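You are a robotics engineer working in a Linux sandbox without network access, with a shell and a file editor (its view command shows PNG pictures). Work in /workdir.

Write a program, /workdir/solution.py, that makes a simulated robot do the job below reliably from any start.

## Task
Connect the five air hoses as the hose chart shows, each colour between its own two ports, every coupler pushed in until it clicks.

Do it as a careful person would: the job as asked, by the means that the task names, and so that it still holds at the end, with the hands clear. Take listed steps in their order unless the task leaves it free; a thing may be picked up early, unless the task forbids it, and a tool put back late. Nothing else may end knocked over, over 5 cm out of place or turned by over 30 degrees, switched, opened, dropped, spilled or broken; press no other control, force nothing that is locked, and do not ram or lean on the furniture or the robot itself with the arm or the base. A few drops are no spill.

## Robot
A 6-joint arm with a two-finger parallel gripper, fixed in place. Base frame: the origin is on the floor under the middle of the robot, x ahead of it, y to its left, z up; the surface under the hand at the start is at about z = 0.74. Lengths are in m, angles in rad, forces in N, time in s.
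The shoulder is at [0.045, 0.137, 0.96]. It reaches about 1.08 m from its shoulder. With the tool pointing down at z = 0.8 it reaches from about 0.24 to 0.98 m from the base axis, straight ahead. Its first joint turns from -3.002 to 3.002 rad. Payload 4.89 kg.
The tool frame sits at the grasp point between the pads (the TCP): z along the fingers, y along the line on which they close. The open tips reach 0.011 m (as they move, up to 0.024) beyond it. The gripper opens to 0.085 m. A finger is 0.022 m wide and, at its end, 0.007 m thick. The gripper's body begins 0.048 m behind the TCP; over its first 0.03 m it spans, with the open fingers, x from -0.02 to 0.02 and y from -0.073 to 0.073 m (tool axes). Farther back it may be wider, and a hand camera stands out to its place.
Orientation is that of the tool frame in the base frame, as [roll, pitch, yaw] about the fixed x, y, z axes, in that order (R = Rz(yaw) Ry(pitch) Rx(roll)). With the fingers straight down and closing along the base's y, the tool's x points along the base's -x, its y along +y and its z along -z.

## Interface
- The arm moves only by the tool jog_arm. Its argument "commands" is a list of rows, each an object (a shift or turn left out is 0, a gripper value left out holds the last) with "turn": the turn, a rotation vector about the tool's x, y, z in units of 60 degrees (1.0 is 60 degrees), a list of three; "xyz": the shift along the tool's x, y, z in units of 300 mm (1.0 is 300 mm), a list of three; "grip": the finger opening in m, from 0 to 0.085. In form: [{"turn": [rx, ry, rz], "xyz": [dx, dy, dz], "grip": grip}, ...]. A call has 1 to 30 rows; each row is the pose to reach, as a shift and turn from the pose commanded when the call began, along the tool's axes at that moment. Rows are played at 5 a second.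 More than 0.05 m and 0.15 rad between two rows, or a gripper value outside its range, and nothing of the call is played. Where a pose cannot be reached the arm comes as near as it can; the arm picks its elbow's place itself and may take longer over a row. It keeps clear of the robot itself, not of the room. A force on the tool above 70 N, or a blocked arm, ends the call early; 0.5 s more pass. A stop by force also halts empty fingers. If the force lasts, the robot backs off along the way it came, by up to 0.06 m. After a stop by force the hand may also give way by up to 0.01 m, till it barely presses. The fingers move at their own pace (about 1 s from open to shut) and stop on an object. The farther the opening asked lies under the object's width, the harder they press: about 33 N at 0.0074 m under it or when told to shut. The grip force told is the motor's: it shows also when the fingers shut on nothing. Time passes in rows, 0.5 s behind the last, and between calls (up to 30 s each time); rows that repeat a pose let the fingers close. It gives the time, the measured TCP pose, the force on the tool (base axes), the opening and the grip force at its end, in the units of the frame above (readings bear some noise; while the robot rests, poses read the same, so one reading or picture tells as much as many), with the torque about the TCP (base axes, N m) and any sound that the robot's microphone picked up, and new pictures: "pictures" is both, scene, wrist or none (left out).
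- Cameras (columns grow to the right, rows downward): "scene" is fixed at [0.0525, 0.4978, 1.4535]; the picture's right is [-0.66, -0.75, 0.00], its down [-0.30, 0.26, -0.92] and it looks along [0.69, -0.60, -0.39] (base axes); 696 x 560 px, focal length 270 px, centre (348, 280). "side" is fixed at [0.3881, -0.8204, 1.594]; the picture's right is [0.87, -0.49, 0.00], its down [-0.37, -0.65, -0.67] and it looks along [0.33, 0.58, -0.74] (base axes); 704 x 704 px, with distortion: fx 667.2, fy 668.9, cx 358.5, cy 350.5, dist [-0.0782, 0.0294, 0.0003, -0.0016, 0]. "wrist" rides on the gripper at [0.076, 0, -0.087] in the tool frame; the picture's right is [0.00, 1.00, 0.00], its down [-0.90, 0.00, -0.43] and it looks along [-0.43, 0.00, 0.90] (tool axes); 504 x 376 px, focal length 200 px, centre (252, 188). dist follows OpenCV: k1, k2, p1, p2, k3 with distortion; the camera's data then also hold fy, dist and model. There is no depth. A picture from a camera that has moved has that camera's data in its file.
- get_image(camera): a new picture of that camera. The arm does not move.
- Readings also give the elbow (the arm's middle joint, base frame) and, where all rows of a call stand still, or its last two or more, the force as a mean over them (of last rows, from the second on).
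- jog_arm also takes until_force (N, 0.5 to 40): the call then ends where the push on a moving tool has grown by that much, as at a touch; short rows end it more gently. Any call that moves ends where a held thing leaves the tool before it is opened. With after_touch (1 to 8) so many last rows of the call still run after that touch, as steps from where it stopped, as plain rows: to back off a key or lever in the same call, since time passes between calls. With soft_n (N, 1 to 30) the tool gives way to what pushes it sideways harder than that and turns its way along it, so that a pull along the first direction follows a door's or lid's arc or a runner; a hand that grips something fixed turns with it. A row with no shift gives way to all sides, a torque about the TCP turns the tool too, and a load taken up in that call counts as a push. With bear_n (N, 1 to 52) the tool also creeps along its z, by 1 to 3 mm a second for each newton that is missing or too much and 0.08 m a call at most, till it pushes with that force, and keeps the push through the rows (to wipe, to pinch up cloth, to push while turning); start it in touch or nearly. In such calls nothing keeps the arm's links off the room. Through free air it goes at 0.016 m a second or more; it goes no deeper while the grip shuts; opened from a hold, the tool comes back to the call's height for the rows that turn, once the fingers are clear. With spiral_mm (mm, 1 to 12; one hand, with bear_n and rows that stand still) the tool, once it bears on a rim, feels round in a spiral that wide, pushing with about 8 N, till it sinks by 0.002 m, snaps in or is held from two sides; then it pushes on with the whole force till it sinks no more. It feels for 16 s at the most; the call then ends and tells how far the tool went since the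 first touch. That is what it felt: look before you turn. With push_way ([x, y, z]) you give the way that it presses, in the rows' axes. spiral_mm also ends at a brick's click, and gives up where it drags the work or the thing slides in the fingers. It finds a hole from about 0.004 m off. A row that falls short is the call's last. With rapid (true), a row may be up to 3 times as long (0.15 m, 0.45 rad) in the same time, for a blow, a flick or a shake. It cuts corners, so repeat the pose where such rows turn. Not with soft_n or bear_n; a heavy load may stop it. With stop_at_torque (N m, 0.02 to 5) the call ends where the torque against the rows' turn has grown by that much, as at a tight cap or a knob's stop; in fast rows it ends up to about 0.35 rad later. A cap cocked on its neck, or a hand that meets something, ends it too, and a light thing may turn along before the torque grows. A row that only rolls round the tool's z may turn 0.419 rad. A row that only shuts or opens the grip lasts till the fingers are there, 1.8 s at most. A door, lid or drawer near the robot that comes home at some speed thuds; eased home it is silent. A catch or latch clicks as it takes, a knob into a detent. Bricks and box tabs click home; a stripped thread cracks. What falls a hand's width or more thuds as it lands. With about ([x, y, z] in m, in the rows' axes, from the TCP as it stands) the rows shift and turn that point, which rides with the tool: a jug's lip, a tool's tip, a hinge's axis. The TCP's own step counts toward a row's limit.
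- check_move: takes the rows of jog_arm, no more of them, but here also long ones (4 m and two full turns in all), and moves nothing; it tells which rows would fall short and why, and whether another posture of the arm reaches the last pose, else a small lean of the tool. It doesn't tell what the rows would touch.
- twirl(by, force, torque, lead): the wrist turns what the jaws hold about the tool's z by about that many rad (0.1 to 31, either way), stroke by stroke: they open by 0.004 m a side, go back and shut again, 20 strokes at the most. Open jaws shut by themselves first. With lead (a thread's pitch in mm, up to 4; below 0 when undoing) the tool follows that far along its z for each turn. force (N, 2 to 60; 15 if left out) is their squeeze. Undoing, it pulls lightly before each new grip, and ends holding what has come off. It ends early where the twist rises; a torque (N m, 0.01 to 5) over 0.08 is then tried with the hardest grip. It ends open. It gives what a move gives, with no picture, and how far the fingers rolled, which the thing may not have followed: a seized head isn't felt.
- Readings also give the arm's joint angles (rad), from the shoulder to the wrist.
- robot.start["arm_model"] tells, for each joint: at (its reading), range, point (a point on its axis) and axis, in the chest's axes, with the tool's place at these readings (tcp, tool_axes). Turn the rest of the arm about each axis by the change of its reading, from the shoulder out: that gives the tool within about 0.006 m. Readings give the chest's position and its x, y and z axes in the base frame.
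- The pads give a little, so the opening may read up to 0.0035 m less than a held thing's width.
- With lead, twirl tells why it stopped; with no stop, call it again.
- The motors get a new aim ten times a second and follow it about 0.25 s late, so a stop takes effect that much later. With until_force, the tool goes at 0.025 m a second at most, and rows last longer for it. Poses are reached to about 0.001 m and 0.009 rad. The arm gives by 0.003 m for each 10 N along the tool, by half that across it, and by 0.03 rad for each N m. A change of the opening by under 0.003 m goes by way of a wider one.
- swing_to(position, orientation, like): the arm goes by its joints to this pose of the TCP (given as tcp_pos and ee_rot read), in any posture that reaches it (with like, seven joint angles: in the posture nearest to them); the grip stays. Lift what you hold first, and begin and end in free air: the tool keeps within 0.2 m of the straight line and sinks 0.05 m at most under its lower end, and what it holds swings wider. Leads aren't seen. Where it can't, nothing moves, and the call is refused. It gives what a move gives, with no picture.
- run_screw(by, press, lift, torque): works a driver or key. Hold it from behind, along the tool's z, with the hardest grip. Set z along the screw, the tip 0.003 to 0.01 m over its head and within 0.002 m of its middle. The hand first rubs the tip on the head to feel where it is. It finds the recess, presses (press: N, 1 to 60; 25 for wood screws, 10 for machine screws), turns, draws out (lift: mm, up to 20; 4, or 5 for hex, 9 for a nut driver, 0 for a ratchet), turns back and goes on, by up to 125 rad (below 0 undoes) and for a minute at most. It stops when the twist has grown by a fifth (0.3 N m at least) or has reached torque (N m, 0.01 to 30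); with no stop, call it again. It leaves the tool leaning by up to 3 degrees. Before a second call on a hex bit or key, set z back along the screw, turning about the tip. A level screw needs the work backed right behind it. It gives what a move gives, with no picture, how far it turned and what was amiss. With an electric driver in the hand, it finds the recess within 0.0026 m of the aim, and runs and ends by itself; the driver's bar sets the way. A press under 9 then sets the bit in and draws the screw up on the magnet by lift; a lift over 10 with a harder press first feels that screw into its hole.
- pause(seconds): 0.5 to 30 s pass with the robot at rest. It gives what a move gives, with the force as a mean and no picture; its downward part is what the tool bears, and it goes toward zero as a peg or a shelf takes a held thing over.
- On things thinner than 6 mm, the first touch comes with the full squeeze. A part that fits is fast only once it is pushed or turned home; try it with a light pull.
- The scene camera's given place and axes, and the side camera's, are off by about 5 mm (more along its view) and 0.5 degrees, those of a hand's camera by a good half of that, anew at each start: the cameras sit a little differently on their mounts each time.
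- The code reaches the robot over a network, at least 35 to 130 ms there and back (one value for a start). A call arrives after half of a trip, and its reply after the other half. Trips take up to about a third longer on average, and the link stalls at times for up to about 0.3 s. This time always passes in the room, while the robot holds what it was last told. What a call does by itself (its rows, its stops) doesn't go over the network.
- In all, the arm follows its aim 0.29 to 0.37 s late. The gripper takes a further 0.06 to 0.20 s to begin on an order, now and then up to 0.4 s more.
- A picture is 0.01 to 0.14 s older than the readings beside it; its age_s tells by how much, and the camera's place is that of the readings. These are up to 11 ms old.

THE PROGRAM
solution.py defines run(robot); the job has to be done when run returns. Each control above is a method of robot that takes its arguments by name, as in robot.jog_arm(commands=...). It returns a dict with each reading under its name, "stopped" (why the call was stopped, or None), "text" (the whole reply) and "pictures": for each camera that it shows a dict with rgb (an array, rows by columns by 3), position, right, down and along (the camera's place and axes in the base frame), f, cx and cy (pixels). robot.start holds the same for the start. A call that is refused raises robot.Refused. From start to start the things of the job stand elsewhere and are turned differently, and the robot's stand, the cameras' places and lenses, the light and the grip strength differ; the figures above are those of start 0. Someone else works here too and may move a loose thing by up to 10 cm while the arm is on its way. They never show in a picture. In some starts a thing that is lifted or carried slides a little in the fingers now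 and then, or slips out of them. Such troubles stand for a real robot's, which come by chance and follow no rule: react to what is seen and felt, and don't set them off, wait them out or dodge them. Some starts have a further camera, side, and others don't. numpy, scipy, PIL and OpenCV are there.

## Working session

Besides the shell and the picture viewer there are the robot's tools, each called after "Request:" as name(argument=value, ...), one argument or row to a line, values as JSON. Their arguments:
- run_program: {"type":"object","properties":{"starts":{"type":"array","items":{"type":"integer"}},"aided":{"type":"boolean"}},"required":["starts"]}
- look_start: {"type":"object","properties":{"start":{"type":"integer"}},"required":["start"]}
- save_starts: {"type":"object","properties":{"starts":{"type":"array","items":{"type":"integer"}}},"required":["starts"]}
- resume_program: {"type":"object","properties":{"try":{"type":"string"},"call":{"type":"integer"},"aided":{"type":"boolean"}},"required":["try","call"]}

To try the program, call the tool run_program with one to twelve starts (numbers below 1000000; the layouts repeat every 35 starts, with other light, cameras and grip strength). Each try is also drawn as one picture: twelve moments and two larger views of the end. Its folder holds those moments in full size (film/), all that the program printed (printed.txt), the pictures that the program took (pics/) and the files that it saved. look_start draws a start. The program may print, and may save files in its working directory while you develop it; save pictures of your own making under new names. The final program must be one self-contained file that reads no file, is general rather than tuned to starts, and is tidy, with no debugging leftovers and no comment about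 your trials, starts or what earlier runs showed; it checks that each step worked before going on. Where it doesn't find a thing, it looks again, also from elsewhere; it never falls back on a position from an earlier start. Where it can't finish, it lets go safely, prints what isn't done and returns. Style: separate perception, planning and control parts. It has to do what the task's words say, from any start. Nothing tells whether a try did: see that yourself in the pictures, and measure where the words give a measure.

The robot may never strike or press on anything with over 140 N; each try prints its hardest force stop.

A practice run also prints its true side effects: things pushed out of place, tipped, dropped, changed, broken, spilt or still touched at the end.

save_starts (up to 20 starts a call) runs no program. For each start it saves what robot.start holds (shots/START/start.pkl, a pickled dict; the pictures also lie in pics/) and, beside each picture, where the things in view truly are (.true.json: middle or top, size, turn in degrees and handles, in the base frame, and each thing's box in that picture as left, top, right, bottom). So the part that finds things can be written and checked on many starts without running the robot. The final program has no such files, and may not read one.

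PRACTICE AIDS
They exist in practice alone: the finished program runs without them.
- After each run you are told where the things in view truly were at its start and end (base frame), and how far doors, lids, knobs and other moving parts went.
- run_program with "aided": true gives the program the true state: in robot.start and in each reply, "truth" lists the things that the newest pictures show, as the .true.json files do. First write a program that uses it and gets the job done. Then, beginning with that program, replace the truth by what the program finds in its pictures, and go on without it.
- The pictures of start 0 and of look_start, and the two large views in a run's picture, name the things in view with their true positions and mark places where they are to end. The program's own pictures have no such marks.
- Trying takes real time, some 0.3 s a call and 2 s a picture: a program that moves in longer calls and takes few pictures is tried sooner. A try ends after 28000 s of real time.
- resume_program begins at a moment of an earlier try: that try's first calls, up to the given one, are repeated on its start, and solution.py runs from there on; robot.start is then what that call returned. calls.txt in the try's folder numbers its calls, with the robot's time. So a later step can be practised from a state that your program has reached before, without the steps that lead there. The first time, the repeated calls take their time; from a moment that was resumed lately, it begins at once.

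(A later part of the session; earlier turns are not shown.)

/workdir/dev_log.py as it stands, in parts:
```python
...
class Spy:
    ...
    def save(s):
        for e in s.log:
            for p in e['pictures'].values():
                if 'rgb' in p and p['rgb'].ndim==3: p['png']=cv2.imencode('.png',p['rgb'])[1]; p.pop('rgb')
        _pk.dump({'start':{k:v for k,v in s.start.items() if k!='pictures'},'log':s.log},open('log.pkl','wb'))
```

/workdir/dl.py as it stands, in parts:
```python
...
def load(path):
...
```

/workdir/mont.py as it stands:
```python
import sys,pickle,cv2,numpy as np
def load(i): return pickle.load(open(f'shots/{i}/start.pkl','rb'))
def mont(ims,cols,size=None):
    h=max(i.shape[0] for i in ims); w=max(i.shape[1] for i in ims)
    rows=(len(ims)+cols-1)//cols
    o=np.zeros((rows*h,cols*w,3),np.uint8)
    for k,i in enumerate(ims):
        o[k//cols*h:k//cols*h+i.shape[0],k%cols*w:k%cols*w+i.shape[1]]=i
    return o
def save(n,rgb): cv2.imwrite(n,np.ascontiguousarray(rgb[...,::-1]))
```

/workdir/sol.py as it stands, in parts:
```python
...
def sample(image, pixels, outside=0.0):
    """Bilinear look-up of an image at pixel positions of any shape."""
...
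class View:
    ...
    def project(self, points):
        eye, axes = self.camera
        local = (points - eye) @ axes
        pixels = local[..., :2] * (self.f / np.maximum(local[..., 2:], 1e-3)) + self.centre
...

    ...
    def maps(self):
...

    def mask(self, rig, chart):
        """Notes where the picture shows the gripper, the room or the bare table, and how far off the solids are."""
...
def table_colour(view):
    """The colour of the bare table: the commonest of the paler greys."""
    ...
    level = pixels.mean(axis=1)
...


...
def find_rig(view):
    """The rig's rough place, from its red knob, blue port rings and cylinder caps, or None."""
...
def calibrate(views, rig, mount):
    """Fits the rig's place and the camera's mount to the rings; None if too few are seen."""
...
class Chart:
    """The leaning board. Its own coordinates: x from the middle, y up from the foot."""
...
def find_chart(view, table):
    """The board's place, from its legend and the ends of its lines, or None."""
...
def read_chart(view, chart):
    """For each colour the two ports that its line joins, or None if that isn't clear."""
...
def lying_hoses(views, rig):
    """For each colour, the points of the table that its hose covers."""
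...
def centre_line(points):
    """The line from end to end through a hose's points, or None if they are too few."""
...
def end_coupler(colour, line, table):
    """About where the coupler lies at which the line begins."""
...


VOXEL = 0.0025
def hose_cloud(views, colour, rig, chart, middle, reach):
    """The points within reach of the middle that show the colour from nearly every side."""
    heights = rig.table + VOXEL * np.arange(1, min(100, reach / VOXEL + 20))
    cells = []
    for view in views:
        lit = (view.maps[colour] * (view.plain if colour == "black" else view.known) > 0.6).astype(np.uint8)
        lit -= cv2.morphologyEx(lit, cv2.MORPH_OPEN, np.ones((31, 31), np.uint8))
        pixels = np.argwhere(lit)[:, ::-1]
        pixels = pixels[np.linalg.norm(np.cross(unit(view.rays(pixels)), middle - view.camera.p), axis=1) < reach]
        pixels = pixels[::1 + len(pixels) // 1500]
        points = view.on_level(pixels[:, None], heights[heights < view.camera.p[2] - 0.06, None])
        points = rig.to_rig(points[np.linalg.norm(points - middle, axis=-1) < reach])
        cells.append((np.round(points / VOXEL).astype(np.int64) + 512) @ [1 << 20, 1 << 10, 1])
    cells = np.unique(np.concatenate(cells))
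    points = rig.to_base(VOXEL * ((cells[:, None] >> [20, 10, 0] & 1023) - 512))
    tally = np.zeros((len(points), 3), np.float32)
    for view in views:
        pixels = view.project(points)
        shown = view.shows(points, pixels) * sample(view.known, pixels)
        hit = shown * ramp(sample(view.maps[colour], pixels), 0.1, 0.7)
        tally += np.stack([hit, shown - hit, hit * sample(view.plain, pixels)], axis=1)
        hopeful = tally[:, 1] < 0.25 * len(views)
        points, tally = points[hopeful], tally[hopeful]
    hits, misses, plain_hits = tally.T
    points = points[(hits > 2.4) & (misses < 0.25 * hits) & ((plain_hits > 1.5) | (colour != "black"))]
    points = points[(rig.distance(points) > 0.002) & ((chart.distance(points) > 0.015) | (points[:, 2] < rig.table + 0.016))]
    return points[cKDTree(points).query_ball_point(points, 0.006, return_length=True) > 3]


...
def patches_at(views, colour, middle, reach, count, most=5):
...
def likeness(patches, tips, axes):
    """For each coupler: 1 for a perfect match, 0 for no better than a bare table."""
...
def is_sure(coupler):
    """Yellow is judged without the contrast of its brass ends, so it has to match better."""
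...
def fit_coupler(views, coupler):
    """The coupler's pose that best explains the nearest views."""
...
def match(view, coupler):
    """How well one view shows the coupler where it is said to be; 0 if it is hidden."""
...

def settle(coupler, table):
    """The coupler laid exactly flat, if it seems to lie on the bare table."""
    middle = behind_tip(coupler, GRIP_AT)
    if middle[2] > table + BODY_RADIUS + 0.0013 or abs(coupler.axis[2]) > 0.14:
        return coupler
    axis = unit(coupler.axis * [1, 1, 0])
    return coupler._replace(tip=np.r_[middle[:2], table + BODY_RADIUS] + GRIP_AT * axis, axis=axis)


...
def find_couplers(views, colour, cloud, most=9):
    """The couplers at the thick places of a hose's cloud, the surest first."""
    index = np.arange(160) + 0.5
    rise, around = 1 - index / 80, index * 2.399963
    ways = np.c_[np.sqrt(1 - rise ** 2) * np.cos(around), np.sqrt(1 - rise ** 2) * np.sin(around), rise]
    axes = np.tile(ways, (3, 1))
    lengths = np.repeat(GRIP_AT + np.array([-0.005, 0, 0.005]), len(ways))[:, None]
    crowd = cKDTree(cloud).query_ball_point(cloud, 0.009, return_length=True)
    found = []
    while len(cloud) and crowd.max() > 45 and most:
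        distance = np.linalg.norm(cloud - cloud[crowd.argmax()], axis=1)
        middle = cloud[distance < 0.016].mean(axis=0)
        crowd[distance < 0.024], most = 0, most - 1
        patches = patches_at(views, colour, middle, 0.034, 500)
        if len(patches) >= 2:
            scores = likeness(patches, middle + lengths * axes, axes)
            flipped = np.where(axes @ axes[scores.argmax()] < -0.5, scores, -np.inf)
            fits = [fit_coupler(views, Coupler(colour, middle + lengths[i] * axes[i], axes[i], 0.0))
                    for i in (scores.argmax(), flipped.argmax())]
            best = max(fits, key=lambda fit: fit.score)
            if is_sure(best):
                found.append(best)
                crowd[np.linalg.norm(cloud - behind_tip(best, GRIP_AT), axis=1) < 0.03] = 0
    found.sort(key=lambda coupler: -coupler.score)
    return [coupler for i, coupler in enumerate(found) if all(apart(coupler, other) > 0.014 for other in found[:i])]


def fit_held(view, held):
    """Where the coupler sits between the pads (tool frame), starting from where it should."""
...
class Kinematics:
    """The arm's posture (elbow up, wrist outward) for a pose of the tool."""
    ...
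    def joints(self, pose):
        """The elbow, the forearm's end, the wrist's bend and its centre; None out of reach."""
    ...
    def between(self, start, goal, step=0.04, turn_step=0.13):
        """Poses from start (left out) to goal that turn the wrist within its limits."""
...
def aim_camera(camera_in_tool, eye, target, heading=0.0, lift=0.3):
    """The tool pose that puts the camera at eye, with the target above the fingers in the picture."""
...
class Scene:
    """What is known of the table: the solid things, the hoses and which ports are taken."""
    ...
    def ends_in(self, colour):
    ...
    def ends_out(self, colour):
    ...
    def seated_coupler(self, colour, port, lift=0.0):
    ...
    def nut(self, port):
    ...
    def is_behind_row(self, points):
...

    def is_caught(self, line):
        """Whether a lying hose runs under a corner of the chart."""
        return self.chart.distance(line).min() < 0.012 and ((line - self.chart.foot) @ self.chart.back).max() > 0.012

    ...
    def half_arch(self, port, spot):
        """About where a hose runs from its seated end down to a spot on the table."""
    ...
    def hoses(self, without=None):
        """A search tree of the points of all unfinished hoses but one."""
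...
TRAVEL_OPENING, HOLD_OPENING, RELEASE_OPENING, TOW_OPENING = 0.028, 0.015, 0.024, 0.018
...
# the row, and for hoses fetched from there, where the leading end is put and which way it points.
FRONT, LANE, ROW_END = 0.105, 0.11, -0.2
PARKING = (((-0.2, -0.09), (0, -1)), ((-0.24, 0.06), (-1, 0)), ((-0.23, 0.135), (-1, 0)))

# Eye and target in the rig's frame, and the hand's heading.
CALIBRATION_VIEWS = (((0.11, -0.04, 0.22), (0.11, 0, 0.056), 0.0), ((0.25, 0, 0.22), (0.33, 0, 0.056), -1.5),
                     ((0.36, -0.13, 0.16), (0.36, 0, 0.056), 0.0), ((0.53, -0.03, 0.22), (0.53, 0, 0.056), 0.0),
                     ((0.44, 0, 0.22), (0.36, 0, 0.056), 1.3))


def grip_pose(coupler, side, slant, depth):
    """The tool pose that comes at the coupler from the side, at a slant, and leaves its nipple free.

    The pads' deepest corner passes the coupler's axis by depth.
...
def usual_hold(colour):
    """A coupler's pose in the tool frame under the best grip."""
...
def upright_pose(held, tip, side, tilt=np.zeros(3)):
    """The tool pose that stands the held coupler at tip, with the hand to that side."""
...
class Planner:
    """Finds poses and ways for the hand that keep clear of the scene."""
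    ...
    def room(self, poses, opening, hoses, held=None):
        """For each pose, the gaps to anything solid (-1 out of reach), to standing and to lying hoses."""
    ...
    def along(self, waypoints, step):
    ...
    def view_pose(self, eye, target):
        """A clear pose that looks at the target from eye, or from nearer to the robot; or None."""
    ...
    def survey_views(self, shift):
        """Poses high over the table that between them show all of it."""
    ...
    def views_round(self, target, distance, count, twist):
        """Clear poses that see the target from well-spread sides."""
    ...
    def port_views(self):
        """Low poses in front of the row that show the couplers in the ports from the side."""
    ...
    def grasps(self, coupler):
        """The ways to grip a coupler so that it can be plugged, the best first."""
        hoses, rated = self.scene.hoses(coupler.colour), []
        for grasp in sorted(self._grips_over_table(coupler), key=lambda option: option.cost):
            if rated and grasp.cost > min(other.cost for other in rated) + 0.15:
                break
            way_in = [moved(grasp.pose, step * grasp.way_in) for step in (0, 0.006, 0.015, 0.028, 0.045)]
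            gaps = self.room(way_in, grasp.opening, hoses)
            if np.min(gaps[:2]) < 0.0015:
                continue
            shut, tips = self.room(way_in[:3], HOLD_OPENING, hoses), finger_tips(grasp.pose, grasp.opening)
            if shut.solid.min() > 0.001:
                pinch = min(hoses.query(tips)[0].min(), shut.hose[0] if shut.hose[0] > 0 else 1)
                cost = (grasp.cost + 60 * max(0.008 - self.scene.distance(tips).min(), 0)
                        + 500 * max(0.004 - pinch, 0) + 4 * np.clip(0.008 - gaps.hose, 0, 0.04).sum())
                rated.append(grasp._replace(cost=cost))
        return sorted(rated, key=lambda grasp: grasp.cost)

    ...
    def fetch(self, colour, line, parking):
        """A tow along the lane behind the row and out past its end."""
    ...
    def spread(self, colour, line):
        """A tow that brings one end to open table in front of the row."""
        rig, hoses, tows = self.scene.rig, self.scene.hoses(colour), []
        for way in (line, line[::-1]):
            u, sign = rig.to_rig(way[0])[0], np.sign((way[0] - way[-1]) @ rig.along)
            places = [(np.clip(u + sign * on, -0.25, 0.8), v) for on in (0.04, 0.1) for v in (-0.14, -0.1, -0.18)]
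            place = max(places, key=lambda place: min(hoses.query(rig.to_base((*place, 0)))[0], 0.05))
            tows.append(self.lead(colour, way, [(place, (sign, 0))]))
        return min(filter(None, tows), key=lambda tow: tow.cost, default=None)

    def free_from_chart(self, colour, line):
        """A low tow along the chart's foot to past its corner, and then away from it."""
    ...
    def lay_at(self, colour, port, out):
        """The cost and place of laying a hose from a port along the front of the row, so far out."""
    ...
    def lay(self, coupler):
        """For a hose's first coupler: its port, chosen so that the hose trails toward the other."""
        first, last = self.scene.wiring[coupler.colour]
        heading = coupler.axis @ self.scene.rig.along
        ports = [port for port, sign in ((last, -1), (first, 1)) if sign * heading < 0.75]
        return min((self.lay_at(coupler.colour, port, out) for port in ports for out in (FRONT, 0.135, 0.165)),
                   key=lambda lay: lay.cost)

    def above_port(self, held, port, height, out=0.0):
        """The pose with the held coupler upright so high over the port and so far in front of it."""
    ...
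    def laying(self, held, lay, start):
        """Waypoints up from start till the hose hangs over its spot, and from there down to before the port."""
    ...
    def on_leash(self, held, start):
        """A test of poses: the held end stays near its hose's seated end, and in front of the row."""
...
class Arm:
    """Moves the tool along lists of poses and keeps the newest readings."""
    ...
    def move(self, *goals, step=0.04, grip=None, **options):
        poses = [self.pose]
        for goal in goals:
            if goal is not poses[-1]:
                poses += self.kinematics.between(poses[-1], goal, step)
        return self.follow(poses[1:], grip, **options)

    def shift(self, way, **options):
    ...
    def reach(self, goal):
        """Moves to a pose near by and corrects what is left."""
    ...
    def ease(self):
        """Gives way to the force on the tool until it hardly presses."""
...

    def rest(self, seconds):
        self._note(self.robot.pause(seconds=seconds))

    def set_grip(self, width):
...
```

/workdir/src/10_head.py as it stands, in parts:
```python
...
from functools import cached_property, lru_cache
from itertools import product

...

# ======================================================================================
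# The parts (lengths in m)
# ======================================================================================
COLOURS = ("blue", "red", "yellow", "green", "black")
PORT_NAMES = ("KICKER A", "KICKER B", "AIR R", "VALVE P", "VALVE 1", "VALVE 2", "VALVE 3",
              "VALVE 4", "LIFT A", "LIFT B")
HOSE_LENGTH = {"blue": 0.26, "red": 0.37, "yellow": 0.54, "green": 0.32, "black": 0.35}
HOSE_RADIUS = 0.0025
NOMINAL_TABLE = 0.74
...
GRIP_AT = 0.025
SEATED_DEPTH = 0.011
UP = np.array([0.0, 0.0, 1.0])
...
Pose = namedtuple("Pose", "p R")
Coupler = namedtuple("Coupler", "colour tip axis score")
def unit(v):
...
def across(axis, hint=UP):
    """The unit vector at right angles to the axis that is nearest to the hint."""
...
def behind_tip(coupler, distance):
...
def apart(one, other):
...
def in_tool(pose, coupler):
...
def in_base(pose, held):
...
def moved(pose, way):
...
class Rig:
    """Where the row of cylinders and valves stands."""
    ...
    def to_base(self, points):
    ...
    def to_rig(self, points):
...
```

```bash
cd /workdir
python3 - <<'E'
s=open('src/30_hose.py').read()
s=s.replace('''def settle(coupler, table):''','''def flipped(coupler):
    return coupler._replace(tip=behind_tip(coupler, 2 * GRIP_AT), axis=-coupler.axis)


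def hose_offset(view, colour, point, way):
    """The step across its way from the point to the middle of a lying hose; None if it is not there."""
    offsets = np.arange(-0.015, 0.0151, 0.0005)[:, None] * np.cross(UP, way)
    strip = point + offsets[:, None] + np.linspace(-0.006, 0.006, 7)[:, None] * way
    profile = sample(view.maps[colour], view.project(strip)).mean(axis=1)
    ridge = np.convolve(profile, np.r_[[-0.1] * 5, 0, 0, [1 / 7] * 7, 0, 0, [-0.1] * 5], "valid")
    return offsets[10 + ridge.argmax()] if ridge.max() > 0.25 else None


def seat_match(views, coupler):
    """For a coupler that should be seated: by how much it stands too high, and how well that is seen."""
    lifts = np.arange(-0.003, 0.0121, 0.0005)
    patches = patches_at(views, coupler.colour, behind_tip(coupler, GRIP_AT), 0.032, 3000, 2)
    if not patches:
        return 0.0, 0.0
    scores = likeness(patches, coupler.tip + lifts[:, None] * UP, np.tile(coupler.axis, (len(lifts), 1)))
    return lifts[scores.argmax()], scores.max()


def settle(coupler, table):''')
s=s.replace("            flipped = np.where(axes @","            reverse = np.where(axes @").replace("flipped.argmax()","reverse.argmax()")
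s=s.replace('''    heights = rig.table + VOXEL''','''    if len(views) < 3:
        return np.zeros((0, 3))
    heights = rig.table + VOXEL''')
open('src/30_hose.py','w').write(s)
s=open('src/70_arm.py').read()
s=s.replace('''            if goal is not poses[-1]:
                poses += self.kinematics.between(poses[-1], goal, step)
''','''            poses += self.kinematics.between(poses[-1], goal, step)
''')
s=s.replace('''    def rest(self, seconds):''','''    def feel_in(self):
        """Bears down and feels round for a hole, then pushes on."""
        self.follow([self.pose] * 3, bear_n=25, spiral_mm=5, push_way=(self.pose.R.T @ -UP).tolist())

    def is_held_down(self):
        """Whether a light pull meets resistance at once; afterwards it pushes home again."""
        self.ease()
        low = self.pose.p[2]
        for _ in range(4):
            self.shift(0.001 * UP)
            self.rest(0.5)
            if self.force[2] < -2.5:
                break
        holds = self.force[2] < -2.5 and self.pose.p[2] - low < 0.003
        self.shift(-0.008 * UP, step=0.002, until_force=10)
        self.ease()
        return holds

    def rest(self, seconds):''')
open('src/70_arm.py','w').write(s)
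E
cat > src/80_job.py <<'E'
class Setback(Exception):
    """A step did not work; the job goes on from a new look."""


class Job:
    TRIES, TOWS = 9, 5

    def __init__(self, robot):
        self.arm, self.refused = Arm(robot), robot.Refused
        self.scene = self.planner = self.held = None
        self.hints, self.tries, self.tows, self.surveys = {}, Counter(), Counter(), 0

    # ---- Looking ---------------------------------------------------------------------

    def look_from(self, eye, target, heading=0.0):
        """A view from high up, taken before the scene is known."""
        arm = self.arm
        inward = unit((arm.kinematics.shoulder - eye) * [1, 1, 0])
        for pull in np.arange(0, 0.5, 0.01):
            pose = aim_camera(arm.camera_in_tool, eye + pull * inward, target, heading)
            if arm.kinematics.joints(pose) is not None:
                arm.move(pose)
                break
        return arm.look()

    def set_up(self):
        """Finds the rig, calibrates the camera on its ports and reads the chart."""
        for x, y in ((0.6, -0.2), (0.55, 0.0), (0.5, -0.35), (0.7, -0.1), (0.4, -0.1), (0.6, 0.25)):
            view = self.look_from(np.array([x, y, 1.22]), np.array([x + 0.06, y, NOMINAL_TABLE]))
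            self.arm.mount.white = table_colour(view)
            rough = find_rig(view)
            rig = rough and calibrate([self.look_from(rough.to_base(eye), rough.to_base(target), heading)
                                       for eye, target, heading in CALIBRATION_VIEWS], rough, self.arm.mount)
            if rig:
                break
        else:
            raise Setback("the row of valves and cylinders was not found")
        for eye, target in CHART_VIEWS:
            view = self.look_from(rig.to_base(eye), rig.to_base(target))
            chart = find_chart(view, rig.table)
            wiring = chart and read_chart(view, chart)
            if wiring:
                self.scene = Scene(rig, chart, wiring)
                self.planner = Planner(self.arm.kinematics, self.arm.camera_in_tool, self.scene)
                return
        raise Setback("the hose chart could not be read")

    def look(self):
        view = self.arm.look()
        view.mask(self.scene.rig, self.scene.chart)
        return view

    def look_round(self, poses):
        return [self.look() for pose in poses if self.go(pose)]

    def survey(self):
        """Looks over the whole table and notes where the loose hoses lie."""
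        scene = self.scene
        self.surveys += 1
        views = self.look_round(self.planner.survey_views(0.03 * (self.surveys % 3 - 1)))
        if len(views) > 1:
            covered = lying_hoses(views, scene.rig)
            scene.clouds.update({colour: covered[colour] for colour in COLOURS if not scene.ends_in(colour)})
        return views

    def check_chart(self):
        """Makes sure where the chart stands before the hand works near it."""
        scene = self.scene
        for eye, target in CHART_VIEWS:
            if self.go(self.planner.view_pose(scene.rig.to_base(eye), scene.rig.to_base(target))):
                chart = find_chart(self.arm.look(), scene.rig.table)
                if chart:
                    scene.chart = chart
                    return

    def note_cloud(self, views, colour, middle, reach):
        """Renews that part of a hose's cloud which lies within reach of the middle."""
        scene = self.scene
        old, new = scene.clouds[colour], hose_cloud(views, colour, scene.rig, scene.chart, middle, reach)
        scene.clouds[colour] = np.r_[new, old[np.linalg.norm(old - middle, axis=1) >= reach]]
        return new

    def free_couplers(self, views, colour, cloud):
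        seated = [self.scene.seated_coupler(colour, port) for port in self.scene.ends_in(colour)]
        return [coupler for coupler in find_couplers(views, colour, cloud)
                if all(apart(coupler, other) > 0.012 for other in seated)]

    def inspect(self, expected):
        """Looks closely at where a coupler is expected; gives the views and the coupler."""
        colour, place = expected.colour, behind_tip(expected, GRIP_AT)
        views = self.look_round(self.planner.views_round(place, 0.2, 4, 0.2 * self.tries[colour]))
        clouds = {other: self.note_cloud(views, other, place, 0.12) for other in filter(self.scene.ends_out, COLOURS)}
        found = [coupler if coupler.axis @ expected.axis > 0 else fit_coupler(views, flipped(coupler))
                 for coupler in self.free_couplers(views, colour, clouds[colour])]
        found = list(filter(is_sure, found + [fit_coupler(views, expected)]))
        if not found:
            raise Setback("the coupler is not where it was expected")
        best = max(found, key=lambda coupler: coupler.score - 2 * apart(coupler, expected))
        return views, settle(best, self.scene.rig.table)

    # ---- Moving ----------------------------------------------------------------------

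    def go(self, goal, opening=TRAVEL_OPENING):
        """Takes the empty hand to a pose; False if there is none, no way, or the arm was stopped."""
        route = goal and self.planner.route(self.arm.pose, goal, opening)
        return bool(route) and self.arm.move(*route, grip=opening)

    def carry(self, *goals, step=0.022):
        done = self.arm.move(*goals, step=step)
        if self.arm.opening < 0.009:
            self.held = None
            raise Setback("the coupler slipped out of the fingers")
        if not done:
            raise Setback("the arm was stopped while it carried a coupler")

    def carry_round(self, goal, allowed=None):
        route = self.planner.route(self.arm.pose, goal, HOLD_OPENING, self.held, allowed)
        if route is None:
            raise Setback("there is no way on with the coupler")
        self.carry(*route)

    def leave_port(self):
        """Opens the fingers a little and draws them out to the front of the row."""
        arm, self.held = self.arm, None
        arm.set_grip(RELEASE_OPENING)
        clear = moved(arm.pose, -0.035 * across(UP, arm.pose.R[:, 2]) + 0.008 * UP)
        arm.move(clear, moved(clear, -0.06 * self.scene.rig.back + 0.02 * UP), step=0.015)

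    def recover(self):
        """Sets down what the hand holds and frees the fingers."""
        arm, rig = self.arm, self.scene.rig
        if self.held and in_base(arm.pose, self.held).tip[2] > rig.table + 0.05:
            u, v, _ = rig.to_rig(in_base(arm.pose, self.held).tip)
            low = upright_pose(self.held, rig.to_base((u, min(v, -FRONT), 0.015)), -rig.back)
            arm.move(*self.planner.route(arm.pose, low, HOLD_OPENING, self.held) or [], step=0.022)
        self.held = None
        if arm.opening < 0.02 or arm.pose.p[2] < rig.table + 0.06:
            arm.set_grip(max(arm.opening, RELEASE_OPENING))
            ways = [moved(arm.pose, 0.045 * way) for way in (-arm.pose.R[:, 2], across(arm.pose.R[:, 1]))]
            gaps = self.planner.room(ways, RELEASE_OPENING, self.scene.hoses()).solid
            arm.move(ways[np.minimum(gaps, 0.004).argmax()], step=0.015)

    # ---- Towing ----------------------------------------------------------------------

    def tow(self, colour, tow):
        """Pinches a lying hose and draws it along the planned path."""
        arm = self.arm
        self.tows[colour] += 1
        if tow is None or not self.go(moved(tow.pose, 0.05 * UP), TOW_OPENING):
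            raise Setback("the hose cannot be pinched")
        offset = hose_offset(self.look(), colour, tow.point + HOSE_RADIUS * UP, across(UP, tow.pose.R[:, 0]))
        if offset is None:
            raise Setback("the hose is not where it was")
        arm.reach(moved(tow.pose, offset + 0.011 * UP))
        arm.shift(-0.0112 * UP, step=0.002, until_force=5)
        if arm.pose.p[2] > tow.pose.p[2] + 0.0065:
            raise Setback("a finger came down on something")
        arm.set_grip(0.0)
        if arm.opening < 0.001:
            raise Setback("the fingers did not shut on the hose")
        if not arm.move(*tow.path, step=0.02, until_force=12):
            arm.shift(min(tow.path[-1].p[2] - arm.pose.p[2], 0) * UP, step=0.01, until_force=5)
        arm.set_grip(TRAVEL_OPENING)
        arm.shift(0.05 * UP, step=0.02)

    # ---- One end of a hose -----------------------------------------------------------

    def pick(self, views, coupler):
        """Grips the coupler and lifts it a little."""
        arm = self.arm
        grasp = next((grasp for grasp in self.planner.grasps(coupler)[:4]
                      if self.go(moved(grasp.pose, 0.04 * grasp.way_in), grasp.opening)), None)
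        if grasp is None:
            raise Setback("there is no way to the coupler")
        view = self.look()
        seen = settle(fit_coupler(views + [view], coupler), self.scene.rig.table)
        if not is_sure(seen._replace(score=match(view, seen) + 0.05)) or apart(seen, coupler) > 0.004:
            raise Setback("the coupler is not where it was")
        pose = moved(grasp.pose, behind_tip(seen, GRIP_AT) - behind_tip(coupler, GRIP_AT))
        arm.reach(moved(pose, 0.016 * grasp.way_in))
        arm.shift(-0.016 * grasp.way_in, step=0.004, until_force=6)
        if (arm.pose.p - pose.p) @ grasp.way_in > 0.003:
            raise Setback("a finger came down on something")
        if not self.shut_on_coupler():
            raise Setback("the fingers did not shut on the coupler")
        held = in_tool(arm.pose, seen)
        self.held = held._replace(tip=held.tip * [1, 0, 1], axis=unit(held.axis * [1, 0, 1]))
        self.carry(moved(arm.pose, 0.03 * grasp.way_in))

    def shut_on_coupler(self):
        self.arm.set_grip(0.0)
        return 0.012 < self.arm.opening < 0.0178

    def lay_down(self, lay):
        """Lifts the hose till it hangs, and lets its other end down on the spot."""
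        rising, falling = self.planner.laying(self.held, lay, self.arm.pose)
        if not rising:
            raise Setback("the hose cannot be lifted clear")
        self.carry_round(rising[0])
        self.carry(*rising[1:])
        self.arm.rest(1.0)
        self.carry(*falling, self.planner.above_port(self.held, lay.port, 0.025, lay.out))

    def check_hold(self, limit):
        """Notes if the camera shows that the coupler has slid in the fingers by more than the limit."""
        seen = fit_held(self.look(), self.held)
        slid = np.linalg.norm(seen.tip - self.held.tip) > limit or seen.axis @ self.held.axis < np.cos(40 * limit)
        if slid and is_sure(seen):
            self.held = seen._replace(tip=seen.tip * [1, 0, 1], axis=unit(seen.axis * [1, 0, 1]))

    def plug(self, port):
        """Brings the coupler in from the front, pushes it in till it clicks and tries it with a light pull."""
        arm, above = self.arm, self.planner.above_port
        for limit in (0.005, 0.005, 0.001, 0.001):
            self.carry(above(self.held, port, 0.014), step=0.012)
            self.check_hold(limit)
            arm.reach(above(self.held, port, 0.0015))
            clicks = arm.clicks
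            arm.feel_in()
            if arm.clicks == clicks and in_base(arm.pose, self.held).tip[2] < self.scene.rig.ports[port, 2] - 0.004:
                arm.ease()
                arm.set_grip(0.017)
                arm.set_grip(0.0)
                arm.shift(-0.015 * UP, step=0.003, until_force=22)
            if arm.clicks > clicks and arm.is_held_down():
                self.scene.seated.add(port)
                return self.leave_port()
            arm.ease()
            arm.shift(0.014 * UP, step=0.003)
        self.carry(above(self.held, port, 0.025), above(self.held, port, 0.025, FRONT))
        raise Setback("the coupler did not click in")

    def plug_first_end(self, lay):
        colour, scene = self.held.colour, self.scene
        self.lay_down(lay)
        scene.clouds[colour] = scene.half_arch(lay.port, lay.spot)
        self.plug(lay.port)
        onward = across(UP, lay.spot - scene.nut(lay.port))
        self.hints[colour] = Coupler(colour, lay.spot, unit(onward - 0.5 * UP), 1.0)

    def grip_in_port(self, colour, port, lift):
        """Grips a coupler that stands in its port; False if there is none."""
        held = usual_hold(colour)
        if not self.go(self.planner.above_port(held, port, 0.015, FRONT), RELEASE_OPENING):
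            raise Setback("there is no way to the port")
        pose = self.planner.above_port(held, port, lift - SEATED_DEPTH)
        self.arm.move(moved(pose, -0.035 * across(UP, pose.R[:, 2]) + 0.008 * UP), pose, step=0.006, until_force=6)
        self.held = held if self.shut_on_coupler() else None
        if self.arm.opening < 0.009:
            self.scene.seated.discard(port)
        if self.held is None:
            self.leave_port()
        return self.held is not None

    # ---- The hoses -------------------------------------------------------------------

    def begin_hose(self, colour, views, line):
        """Plugs in the handier end of a loose hose, or first draws an end out into the open."""
        scene, options = self.scene, []
        for way in (line, line[::-1]):
            guess = end_coupler(colour, way, scene.rig.table)
            fit = fit_coupler(views, guess)
            coupler = settle(fit, scene.rig.table) if is_sure(fit) and apart(fit, guess) < 0.01 else guess
            far_in = scene.is_behind_row(coupler.tip) and not scene.is_parked(coupler.tip)
            options += [(grasp.cost + 5 * far_in, self.planner.lay(coupler).cost, coupler)
                        for grasp in self.planner.grasps(coupler)[:1]]
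        grasp_cost, _, coupler = min(options, key=lambda option: option[0] + option[1], default=(np.inf, 0, None))
        stuck = grasp_cost > 1.0 or self.tries[colour] > 2 * self.tows[colour] + 1
        if stuck and self.tows[colour] < self.TOWS and not scene.is_behind_row(line):
            return self.tow(colour, self.planner.spread(colour, line))
        self.tries[colour] += 1
        if coupler is None:
            raise Setback("no coupler can be gripped")
        views, coupler = self.inspect(coupler)
        lay = self.planner.lay(coupler)
        self.pick(views, coupler)
        return self.plug_first_end(lay)

    def finish_hose(self, colour):
        """Plugs in the second end; if that lies out of reach, the hose is laid anew."""
        scene = self.scene
        self.tries[colour] += 1
        (first,), (second,) = scene.ends_in(colour), scene.ends_out(colour)
        expected = self.hints.pop(colour, None) or self.find_second_end(colour)
        if expected:
            self.pick(*self.inspect(expected))
            front = self.planner.above_port(self.held, second, 0.025, FRONT)
            self.carry_round(front, self.planner.on_leash(self.held, self.arm.pose))
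            self.plug(second)
        elif self.grip_in_port(colour, first, 0.0):
            scene.seated.discard(first)
            self.carry(moved(self.arm.pose, 0.03 * UP), step=0.003)
            self.carry(self.planner.above_port(self.held, first, 0.025, FRONT))
            self.plug_first_end(min((self.planner.lay_at(colour, first, out) for out in LAY_LINES), key=by_cost))

    def find_second_end(self, colour):
        """The free coupler of a begun hose, if it can be gripped in front of the row."""
        if self.tries[colour] % 5 == 0:
            return None
        views, anchor = self.survey(), self.scene.nut(self.scene.ends_in(colour)[0])
        cloud = self.note_cloud(views, colour, anchor, HOSE_LENGTH[colour] + 0.08)
        for coupler in self.free_couplers(views, colour, cloud):
            coupler = coupler if coupler.axis @ (coupler.tip - anchor) > 0 else flipped(coupler)
            if not self.scene.is_behind_row(coupler.tip) and self.planner.grasps(settle(coupler, self.scene.rig.table)):
                return coupler
        return None

    def step(self, colours):
        """Does the next thing for the unfinished hoses.

        Standing hoses bar the way to the back of the row, so all that lie there are fetched first.
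        """
        scene, planner = self.scene, self.planner
        for colour in filter(scene.ends_in, colours):
            return self.finish_hose(colour)
        views = self.survey()
        lines = {colour: centre_line(scene.clouds[colour]) for colour in colours}
        for colour in colours:
            if lines[colour] is None or (scene.is_caught(lines[colour]) and self.tows[colour] >= self.TOWS):
                self.tries[colour] += 3
                raise Setback("a hose cannot be got at")
        behind = sorted((colour for colour in colours if scene.is_behind_row(lines[colour])), key=scene.wiring.get)
        for colour in filter(lambda colour: scene.is_caught(lines[colour]), behind):
            return self.tow(colour, planner.free_from_chart(colour, lines[colour]))
        for colour, parking in zip(behind, cycle(PARKING)):
            if not scene.is_parked(lines[colour][[0, -1]]) and self.tows[colour] < self.TOWS:
                self.check_chart()
                return self.tow(colour, planner.fetch(colour, lines[colour], parking))
        colour = (sorted(set(colours) - set(behind), key=HOSE_LENGTH.get) + behind[::-1])[0]
        return self.begin_hose(colour, views, lines[colour])

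    def check_seats(self):
        """Looks at every plugged coupler, and presses home by hand those that do not look seated."""
        scene, views = self.scene, self.look_round(self.planner.port_views())
        for colour in COLOURS:
            for port in scene.ends_in(colour):
                lift, score = seat_match(views, scene.seated_coupler(colour, port))
                if (lift > 0.003 or score < 0.3) and self.grip_in_port(colour, port, 0.008):
                    self.arm.shift(-0.015 * UP, step=0.003, until_force=22)
                    if self.arm.is_held_down():
                        self.leave_port()
                    else:
                        scene.seated.discard(port)
                        self.plug(port)

    def attempt(self, action, *arguments):
        try:
            action(*arguments)
        except (Setback, self.refused):
            self.recover()

    def unfinished(self):
        return [colour for colour in COLOURS if self.scene.ends_out(colour) and self.tries[colour] < self.TRIES]

    def run(self):
        self.set_up()
        scene = self.scene
        for _ in range(3):
            while self.unfinished():
                self.attempt(self.step, self.unfinished())
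            self.attempt(self.check_seats)
            if not self.unfinished():
                break
        self.go(self.planner.view_pose(scene.rig.to_base((0.3, -0.3, 0.45)), scene.rig.to_base((0.3, 0, 0.05))))
        for colour in COLOURS:
            for port in scene.ends_out(colour):
                print(f"Not done: the {colour} hose is not connected to {PORT_NAMES[port]}.")


def run(robot):
    try:
        Job(robot).run()
    except Setback as setback:
        print(f"Not done: no hose is connected, as {setback}.")
E
python3 - <<'E'
s=open('/workdir/src/55_plan.py').read()
s=s.replace('''FRONT, LANE, ROW_END = 0.105, 0.11, -0.2
''','''FRONT, LANE, ROW_END = 0.105, 0.11, -0.2
LAY_LINES = (FRONT, 0.135, 0.165)
''').replace('''                     ((0.44, 0, 0.22), (0.36, 0, 0.056), 1.3))
''','''                     ((0.44, 0, 0.22), (0.36, 0, 0.056), 1.3))
CHART_VIEWS = [((u, v, w), (0.125 + u / 2, 0.32, 0.13))
               for u, v, w in ((0.25, -0.1, 0.4), (0.1, -0.02, 0.36), (0.42, -0.02, 0.36), (0.25, 0.03, 0.33))]

by_cost = attrgetter("cost")
''')
s=s.replace('''for port in ports for out in (FRONT, 0.135, 0.165)),
                   key=lambda lay: lay.cost)''','''for port in ports for out in LAY_LINES), key=by_cost)''')
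for a in ("key=lambda option: option.cost","key=lambda grasp: grasp.cost","key=lambda tow: tow.cost"): s=s.replace(a,"key=by_cost")
open('/workdir/src/55_plan.py','w').write(s)
s=open('/workdir/src/53_scene.py').read()
s=s.replace('''    def is_caught(self''','''    def is_parked(self, points):
        return self.rig.to_rig(points)[..., 0].min() < -0.15

    def is_caught(self''')
s='''# ======================================================================================
'''*0+s
open('/workdir/src/53_scene.py','w').write(s)
s=open('/workdir/src/10_head.py').read()
s=s.replace("from itertools import product","from itertools import cycle, product\nfrom operator import attrgetter")
open('/workdir/src/10_head.py','w').write(s)
E
cat > dev_run.py <<'E'

np.set_printoptions(suppress=True)
import time as _t, traceback as _tb, sys as _sys
def _f(x):
    if isinstance(x,Coupler): return f'C({x.colour} {_f(_R(x.tip)*1e3,)} {np.round(_D(x.axis),2)} {x.score:.2f})'
    if isinstance(x,Grasp): return f'G({x.cost:.2f} w{x.opening} z{np.round(_D(x.pose.R[:,2]),2)} yz{x.pose.R[2,1]:.2f})'
    if isinstance(x,Lay): return f'L({x.cost:.2f} p{x.port} {_f(_R(x.spot)*1e3)})'
    if isinstance(x,Tow): return f'T({x.cost:.2f} {_f(_R(x.point)*1e3)} z{x.pose.R[2,2]:.2f} to {_f(x.path[-1])})'
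    if isinstance(x,Pose): return f'P({_f(_R(x.p)*1e3)})'
    if isinstance(x,View): return 'V'
    if isinstance(x,np.ndarray): return str(np.round(x,1 if np.abs(x).max(initial=0)>3 else 4)+0) if x.size<7 else f'arr{x.shape}'
    if isinstance(x,(list,tuple)): return '['+' '.join(map(_f,x[:4]))+(f' ..{len(x)}' if len(x)>4 else '')+']'
    if isinstance(x,float): return f'{x:.4f}'
    return str(x)[:90]
_J={}; _MAXSB=6; _MAXT=2000
def _R(p): return _J['job'].scene.rig.to_rig(p) if _J['job'].scene and np.linalg.norm(p)>0.2 else p
def _D(p): return p@_J['job'].scene.rig.axes if _J['job'].scene else p
def _log(*a): print(_J['spy'].n,f"{_J['spy'].last.get('t',0):.0f}",*a,file=_J['F'],flush=True)
def _trace(owner,name,args=True,result=True,before=None,after=None):
    g=owner[name] if isinstance(owner,dict) else getattr(owner,name)
    def w(*a,**k):
        b=a if isinstance(owner,dict) else a[1:]
        if before: before(name,*b)
        t=_t.process_time()
        try: r=g(*a,**k)
        finally:
            if after: after(name,*b)
        dt=_t.process_time()-t
        if args or result: _log(name,_f(b) if args else '','->',_f(r) if result else '',f'{dt:.0f}s' if dt>2 else '')
        return r
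    if isinstance(owner,dict): owner[name]=w
    else: setattr(owner,name,w)
def _tc(T,col):
    H=[t for t in T if t['name']==col+' hose']; out=[]
    for t in T:
        if t['name']==col+' coupler' and H:
            c=np.array(t['centre']); e=min(H[0]['corners'],key=lambda e:np.linalg.norm(c-e)); a=unit(c-e); out.append(Coupler(col,c+a*0.0195,a,1))
    return out
def _tag(name,*a): _J['spy'].tag=name
def _side(name,*a):
    s=_J['spy']; s.tag=name
    if 'side' in s.start['pictures']: s.get_image(camera='side')
def _state(name,*a):
    A=_J['job'].arm; _log('   ',name,_f(a),_f(A.pose),'F',np.round(_D(A.force),1),'open',A.opening,'clicks',A.clicks,(A.stopped or '')[:60])
_run=run
def run(robot):
    spy=_J['spy']=Spy(robot); _J['F']=open('log.txt','w'); t0=_t.time()
    init=Job.__init__
    def new(self,r): _J['job']=self; init(self,r)
    Job.__init__=new
    G=globals()
    for n in ('survey','check_chart','pick','check_seats'): _trace(Job,n,False,False,_tag)
    _trace(Job,'inspect',before=_tag); _trace(Job,'free_couplers',False); _trace(Job,'check_hold',False,False,before=_tag)
    _trace(Job,'tow',False,False,before=lambda n,*a:(_tag(n),_log('TOW',_f(a))),after=_side)
    _trace(Job,'lay_down',False,False,before=lambda n,*a:_log('LAY',_f(a)),after=_side)
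    _trace(Job,'plug',False,False,before=lambda n,*a:_log('PLUG',_J['job'].held.colour,a[0],_f(_J['job'].held)),after=_side)
    _trace(Job,'grip_in_port'); _trace(Arm,'is_held_down',False)
    for n in ('fit_held','match','hose_offset'): _trace(G,n,False)
    _trace(G,'seat_match'); _trace(G,'centre_line',False,False)
    cl=G['centre_line']
    def centre(p):
        L=cl(p); _log('line',None if L is None else (len(L)*5,*(_R(L[[0,-1]])[:,:2]*1e3).round().astype(int).tolist())); return L
    G['centre_line']=centre
    for n in ('shift','set_grip','feel_in'): _trace(Arm,n,False,False,after=_state)
    _trace(Job,'carry',False,False,after=lambda n,*a:(_state(n),len(a)>2 and _side(n)))
    gr=Planner.grasps
    def grasps(self,c):
        r=gr(self,c); _log('grasps',_f(c),_f(r[:1])); return r
    Planner.grasps=grasps
    ro=Planner.route
    def route(self,*a,**k):
        r=ro(self,*a,**k)
        if r is None or len(a)>3: _log('route',_f(a[:2]),_f(r))
        return r
    Planner.route=route
    fo=Arm.follow
    def follow(self,*a,**k):
        r=fo(self,*a,**k)
        if 'bear_n' in k or (self.stopped and k.get('until_force',12)==12): _log('FOLLOW','SPIRAL' if 'bear_n' in k else k,' | '.join(l for l in spy.last['text'].split('\n') if not l.startswith(('t:','tcp','ee_','joint','elbow','chest','wrist_t','grasp')))[:330])
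        return r
    Arm.follow=follow
    rec=Job.recover; _J['sb']=0
    def recover(self):
        _log('SETBACK',_sys.exc_info()[1]); _side('setback'); rec(self); _J['sb']+=1
        if _J['sb']>=_MAXSB or spy.last['t']>_MAXT: raise KeyboardInterrupt
    Job.recover=recover
    if 'patch' in G: G['patch']()
    try: _run(spy)
    except KeyboardInterrupt: print('ABORT')
    except Exception: _log(_tb.format_exc()); print('CRASH')
    finally:
        _side('end'); _log('real',_t.time()-t0); sc=_J['job'].scene
        if sc: _pk.dump((sc.rig.origin,sc.rig.yaw,_J['job'].arm.mount.shift,_J['job'].arm.mount.twist),open('cal.pkl','wb')); _pk.dump((sc.chart.foot,sc.chart.yaw),open('chart.pkl','wb'))
        spy.save()
E
cat > ev.py <<'E'
# ev.py RUNDIR... : compact event list
import sys,re
for d in sys.argv[1:]:
    out=[]; sp=0
    for l in open(d+'/log.txt'):
        w=l.split()
        if len(w)<3: continue
        if w[2]=='PLUG': out.append(f"{w[3][:3]}{w[4]}@{w[0]}"); sp=0
        elif w[2]=='TOW': out.append(f"tow{w[3][1:4]}@{w[0]}")
        elif w[2]=='SETBACK': out.append(f"[{w[0]} {' '.join(w[3:])[-30:]}]")
        elif w[2]=='grip_in_port': out.append(f"GRIP{w[4]}{w[-1][0]}@{w[0]}")
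        elif w[2]=='FOLLOW':
            if 'SPIRAL' in l:
                if sp or 'snap' not in l: out.append('sp'+'+-'['snap' not in l])
                sp+=1
            else: out.append('STOP@'+w[0])
        elif w[2]=='is_held_down' and 'False' in l: out.append('LOOSE')
        elif w[2]=='real': out.append(f't={w[1]} real={float(w[3]):.0f}')
        elif 'Error' in l: out.append(l.strip()[:100])
    print(d.split('start')[1],' '.join(out))
E
./build.sh dev_log.py dev_run.py; python3 -m pyflakes sol.py 2>&1 | head; python3 -c "import solution"
```

```text
python3.13: No module named pyflakes
```

```bash
cd /workdir && cat > t13.py <<'E'
from dl import *
L=pickle.load(open('lay.pkl','rb')); np.set_printoptions(suppress=True)
W=dict(blue=(2,3),red=(1,4),yellow=(0,6),green=(5,8),black=(7,9))
for s in (map(int,sys.argv[1:]) if len(sys.argv)>1 else sorted(L,key=lambda s:L[s]['rig'][0][0])[::2]):
    e=L[s]; rig=Rig(*e['rig']); sc=Scene(rig,Chart(*e['chart']),W); t=time.time(); o=[]
    P=Planner(Kinematics(e['start']),Pose(np.array([.076,0,-.087]),Rotation.from_matrix(np.array([[0,1,0],[-.9,0,-.43],[-.43,0,.9]]).T).as_matrix()),sc)
    first={'blue':((.1,-.13),(-1,0)),'green':((.7,-.13),(1,0)),'black':PARKING[2],'red':PARKING[1],'yellow':(PARKING[0][0],(-.5,-.87))}
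    H=sc.hoses()
    for c,(pl,way) in first.items():
        sv=P.survey_views(0)
        if None in sv: o.append('SURVEY')
        cp=Coupler(c,rig.to_base((*pl,.0075)),rig.axes[:,:2]@way,1.); V=P.views_round(behind_tip(cp,GRIP_AT),.2,4,0); G=P.grasps(cp)
        if not G: o.append(c+' NOGRASP'); sc.seated|=set(W[c]); continue
        g=G[0]; held=in_tool(g.pose,cp); st=moved(g.pose,.04*g.way_in); lay=P.lay(cp)
        if any(P.route(a,b,.028) is None for a,b in zip([sv[-1]]+V,V+[st])): o.append('VIEWROUTE')
        ri,fa=P.laying(held,lay,st); r=P.route(st,ri[0],.015,held); fr=P.above_port(held,lay.port,.025,lay.out)
        gap=np.min(P.room(P.along(ri+fa+[fr],.02),.015,H,held)[:2],axis=1)
        x=f'{c[:3]}{lay.port} {g.cost:.1f}'+(f' v{len(V)}' if len(V)<4 else '')+(' NOROUTE' if r is None else f' r{len(r)}' if len(r)>1 else '')+(f' n{len(ri)}{len(fa)}' if len(fa)<6 or len(ri) not in(2,4) else '')+(f' gap{gap.round(3)}' if gap.min()<.02 else '')
        sc.seated.add(lay.port); sec=sc.ends_out(c)[0]; on=across(UP,lay.spot-sc.nut(lay.port))
        for dn in ((.8,) if c=='blue' else (0,) if c=='yellow' else (.45,0)):
            cp=Coupler(c,lay.spot+(0 if dn else .0045)*UP,unit(on-dn*UP),1.); G=P.grasps(cp)
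            if not G: x+=' NOG2'; continue
            g=G[0]; held=in_tool(g.pose,cp); st=moved(g.pose,.03*g.way_in); r=P.route(st,P.above_port(held,sec,.025,FRONT),.015,held,P.on_leash(held,st))
            x+=(f' g{g.cost:.1f}' if g.cost>.2 else '')+(' NOR2' if r is None else f' r{len(r)}' if len(r)>1 else '')
        sc.seated.add(sec); o.append(x)
    pv=P.port_views(); st=P.above_port(held,sec,0.03,.095)
    o.append(str([None if p is None else round(rig.to_rig(p.p+p.R@P.camera_in_tool.p)[2],2).item() for p in pv]))
    if any(b and P.route(a or st,b,.028) is None for a,b in zip([st]+pv,pv)): o.append('PVROUTE')
    print(s,rig.origin[:2].round(2),*o,f'{time.time()-t:.0f}s',sep='|')
E
python3 t13.py
```

```text
23|[0.57 0.12]|blu2 0.0 n23 gap[-1. -1.] NOR2|gre8 0.0 n12 NOR2 NOG2|bla7 0.0|red1 0.0 n43 gap[-1. -1.] NOR2 NOG2|yel6 0.1 n43 gap[-1. -1.] g0.7 NOR2|[0.35, 0.35, 0.35, 0.15]|PVROUTE|10s
19|[0.57 0.12]|blu2 0.0 r2 n23 gap[-1. -1.] NOR2|gre8 0.0 n12 NOR2 NOG2|bla7 0.0|red1 0.0 n43 gap[-1. -1.] NOR2 NOG2|yel6 0.1 n43 gap[-1. -1.] g0.7 NOR2|[0.35, 0.35, 0.35, 0.15]|PVROUTE|10s
20|[0.58 0.12]|blu2 0.0 r2 n23 gap[-1. -1.] NOR2|gre8 0.0 n12 NOR2 NOG2|bla7 0.0|red1 0.0 n43 gap[-1. -1.] NOR2 NOG2|yel6 0.1 n43 gap[-1. -1.] g0.7 NOR2|[0.35, 0.35, 0.35, 0.15]|PVROUTE|9s
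24|[0.63 0.13]|blu2 0.0 n13 gap[-1. -1.] NOR2|gre8 0.0 n24 NOR2 NOG2|bla7 0.0|red1 0.0 n43 gap[-1. -1.] NOR2 NOG2|yel6 0.1 n44 gap[-1. -1.] g0.7 NOR2|[0.35, 0.35, 0.24, 0.15]|PVROUTE|10s
22|[0.67 0.23]|blu2 0.0 n12 gap[-1. -1.] NOR2|gre8 0.0 n23 NOR2 NOG2|bla7 0.0|red1 0.0 n43 gap[-1. -1.] NOR2 NOG2|yel6 0.1 n44 gap[-1. -1.] g0.7|[0.35, 0.35, 0.35, 0.15]|11s
8|[0.67 0.12]|blu2 0.0 n14 gap[-1. -1.] NOR2|gre8 0.0 NOG2|bla7 0.0|red1 0.0 n44 gap[-1. -1.] NOG2|yel6 0.1 g0.7 NOR2|[0.35, 0.35, 0.24, 0.15]|PVROUTE|10s
30|[0.67 0.18]|blu2 0.0 n13 gap[-1. -1.] NOR2|gre8 0.0 NOR2 NOG2|bla7 0.0|red1 0.0 n43 gap[-1. -1.] NOR2 NOG2|yel6 0.1 n45 gap[-1. -1.] g0.7|[0.35, 0.35, 0.35, 0.15]|PVROUTE|11s
13|[0.68 0.11]|blu2 0.0 n24 gap[-1. -1.] NOR2|gre8 0.0 NOG2|bla7 0.0|red1 0.0 n44 gap[-1. -1.] NOG2|yel6 0.1 g0.7 NOR2|[0.35, 0.35, 0.18, 0.15]|PVROUTE|11s
28|[0.68 0.16]|blu2 0.0 n14 gap[-1. -1.] NOR2|gre8 0.0 NOG2|bla7 0.0|red1 0.0 n44 gap[-1. -1.] NOR2 NOG2|yel6 0.1 g0.7|[0.35, 0.35, 0.24, 0.15]|PVROUTE|12s
9|[0.68 0.11]|blu2 0.0 n24 gap[-1. -1.]|gre8 0.0 NOG2|bla7 0.0|red1 0.0 n44 gap[-1. -1.] NOG2|yel6 0.1 g0.7 NOR2|[0.35, 0.35, 0.18, 0.15]|PVROUTE|14s
5|[0.72 0.13]|blu2 0.0|gre8 0.0 NOG2|bla7 0.0|red1 0.0 NOG2|yel6 0.1 g0.7|[0.35, 0.35, 0.18, 0.15]|14s
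17|[0.72 0.16]|blu2 0.0|gre8 0.0 NOG2|bla7 0.0|red1 0.0 NOG2|yel6 0.1 g0.7|[0.35, 0.35, 0.18, 0.15]|13s
15|[0.72 0.06]|blu2 0.0|gre8 0.0 NOG2|bla7 0.0|red1 0.0 NOG2|yel6 0.0 g0.7|[0.35, 0.35, 0.18, 0.15]|PVROUTE|11s
11|[0.73 0.18]|blu2 0.0|gre8 0.0 NOG2|bla7 0.0|red1 0.0 NOG2|yel6 0.1 g0.7|[0.35, 0.35, 0.18, 0.15]|12s
0|[0.73 0.06]|blu2 0.0|gre8 0.0 NOG2|bla7 0.0|red1 0.0 NOG2|yel6 0.0 g0.7|[0.35, 0.35, 0.18, 0.15]|12s
27|[0.73 0.06]|blu2 0.0|gre8 0.0 NOG2|bla7 0.0|red1 0.0 NOG2|yel6 0.0 g0.7|[0.35, 0.24, 0.18, 0.15]|10s
4|[0.74 0.12]|blu2 0.0|gre8 0.0 NOG2|bla7 0.0|red1 0.0 NOG2|yel6 0.1 g0.7|[0.35, 0.35, 0.18, 0.15]|10s
33|[0.78 0.12]|blu2 0.0|gre8 0.0 NOG2|bla7 0.0|red1 0.0 NOG2|yel6 0.1 g0.7|[0.18, 0.18, 0.18, 0.15]|10s
```

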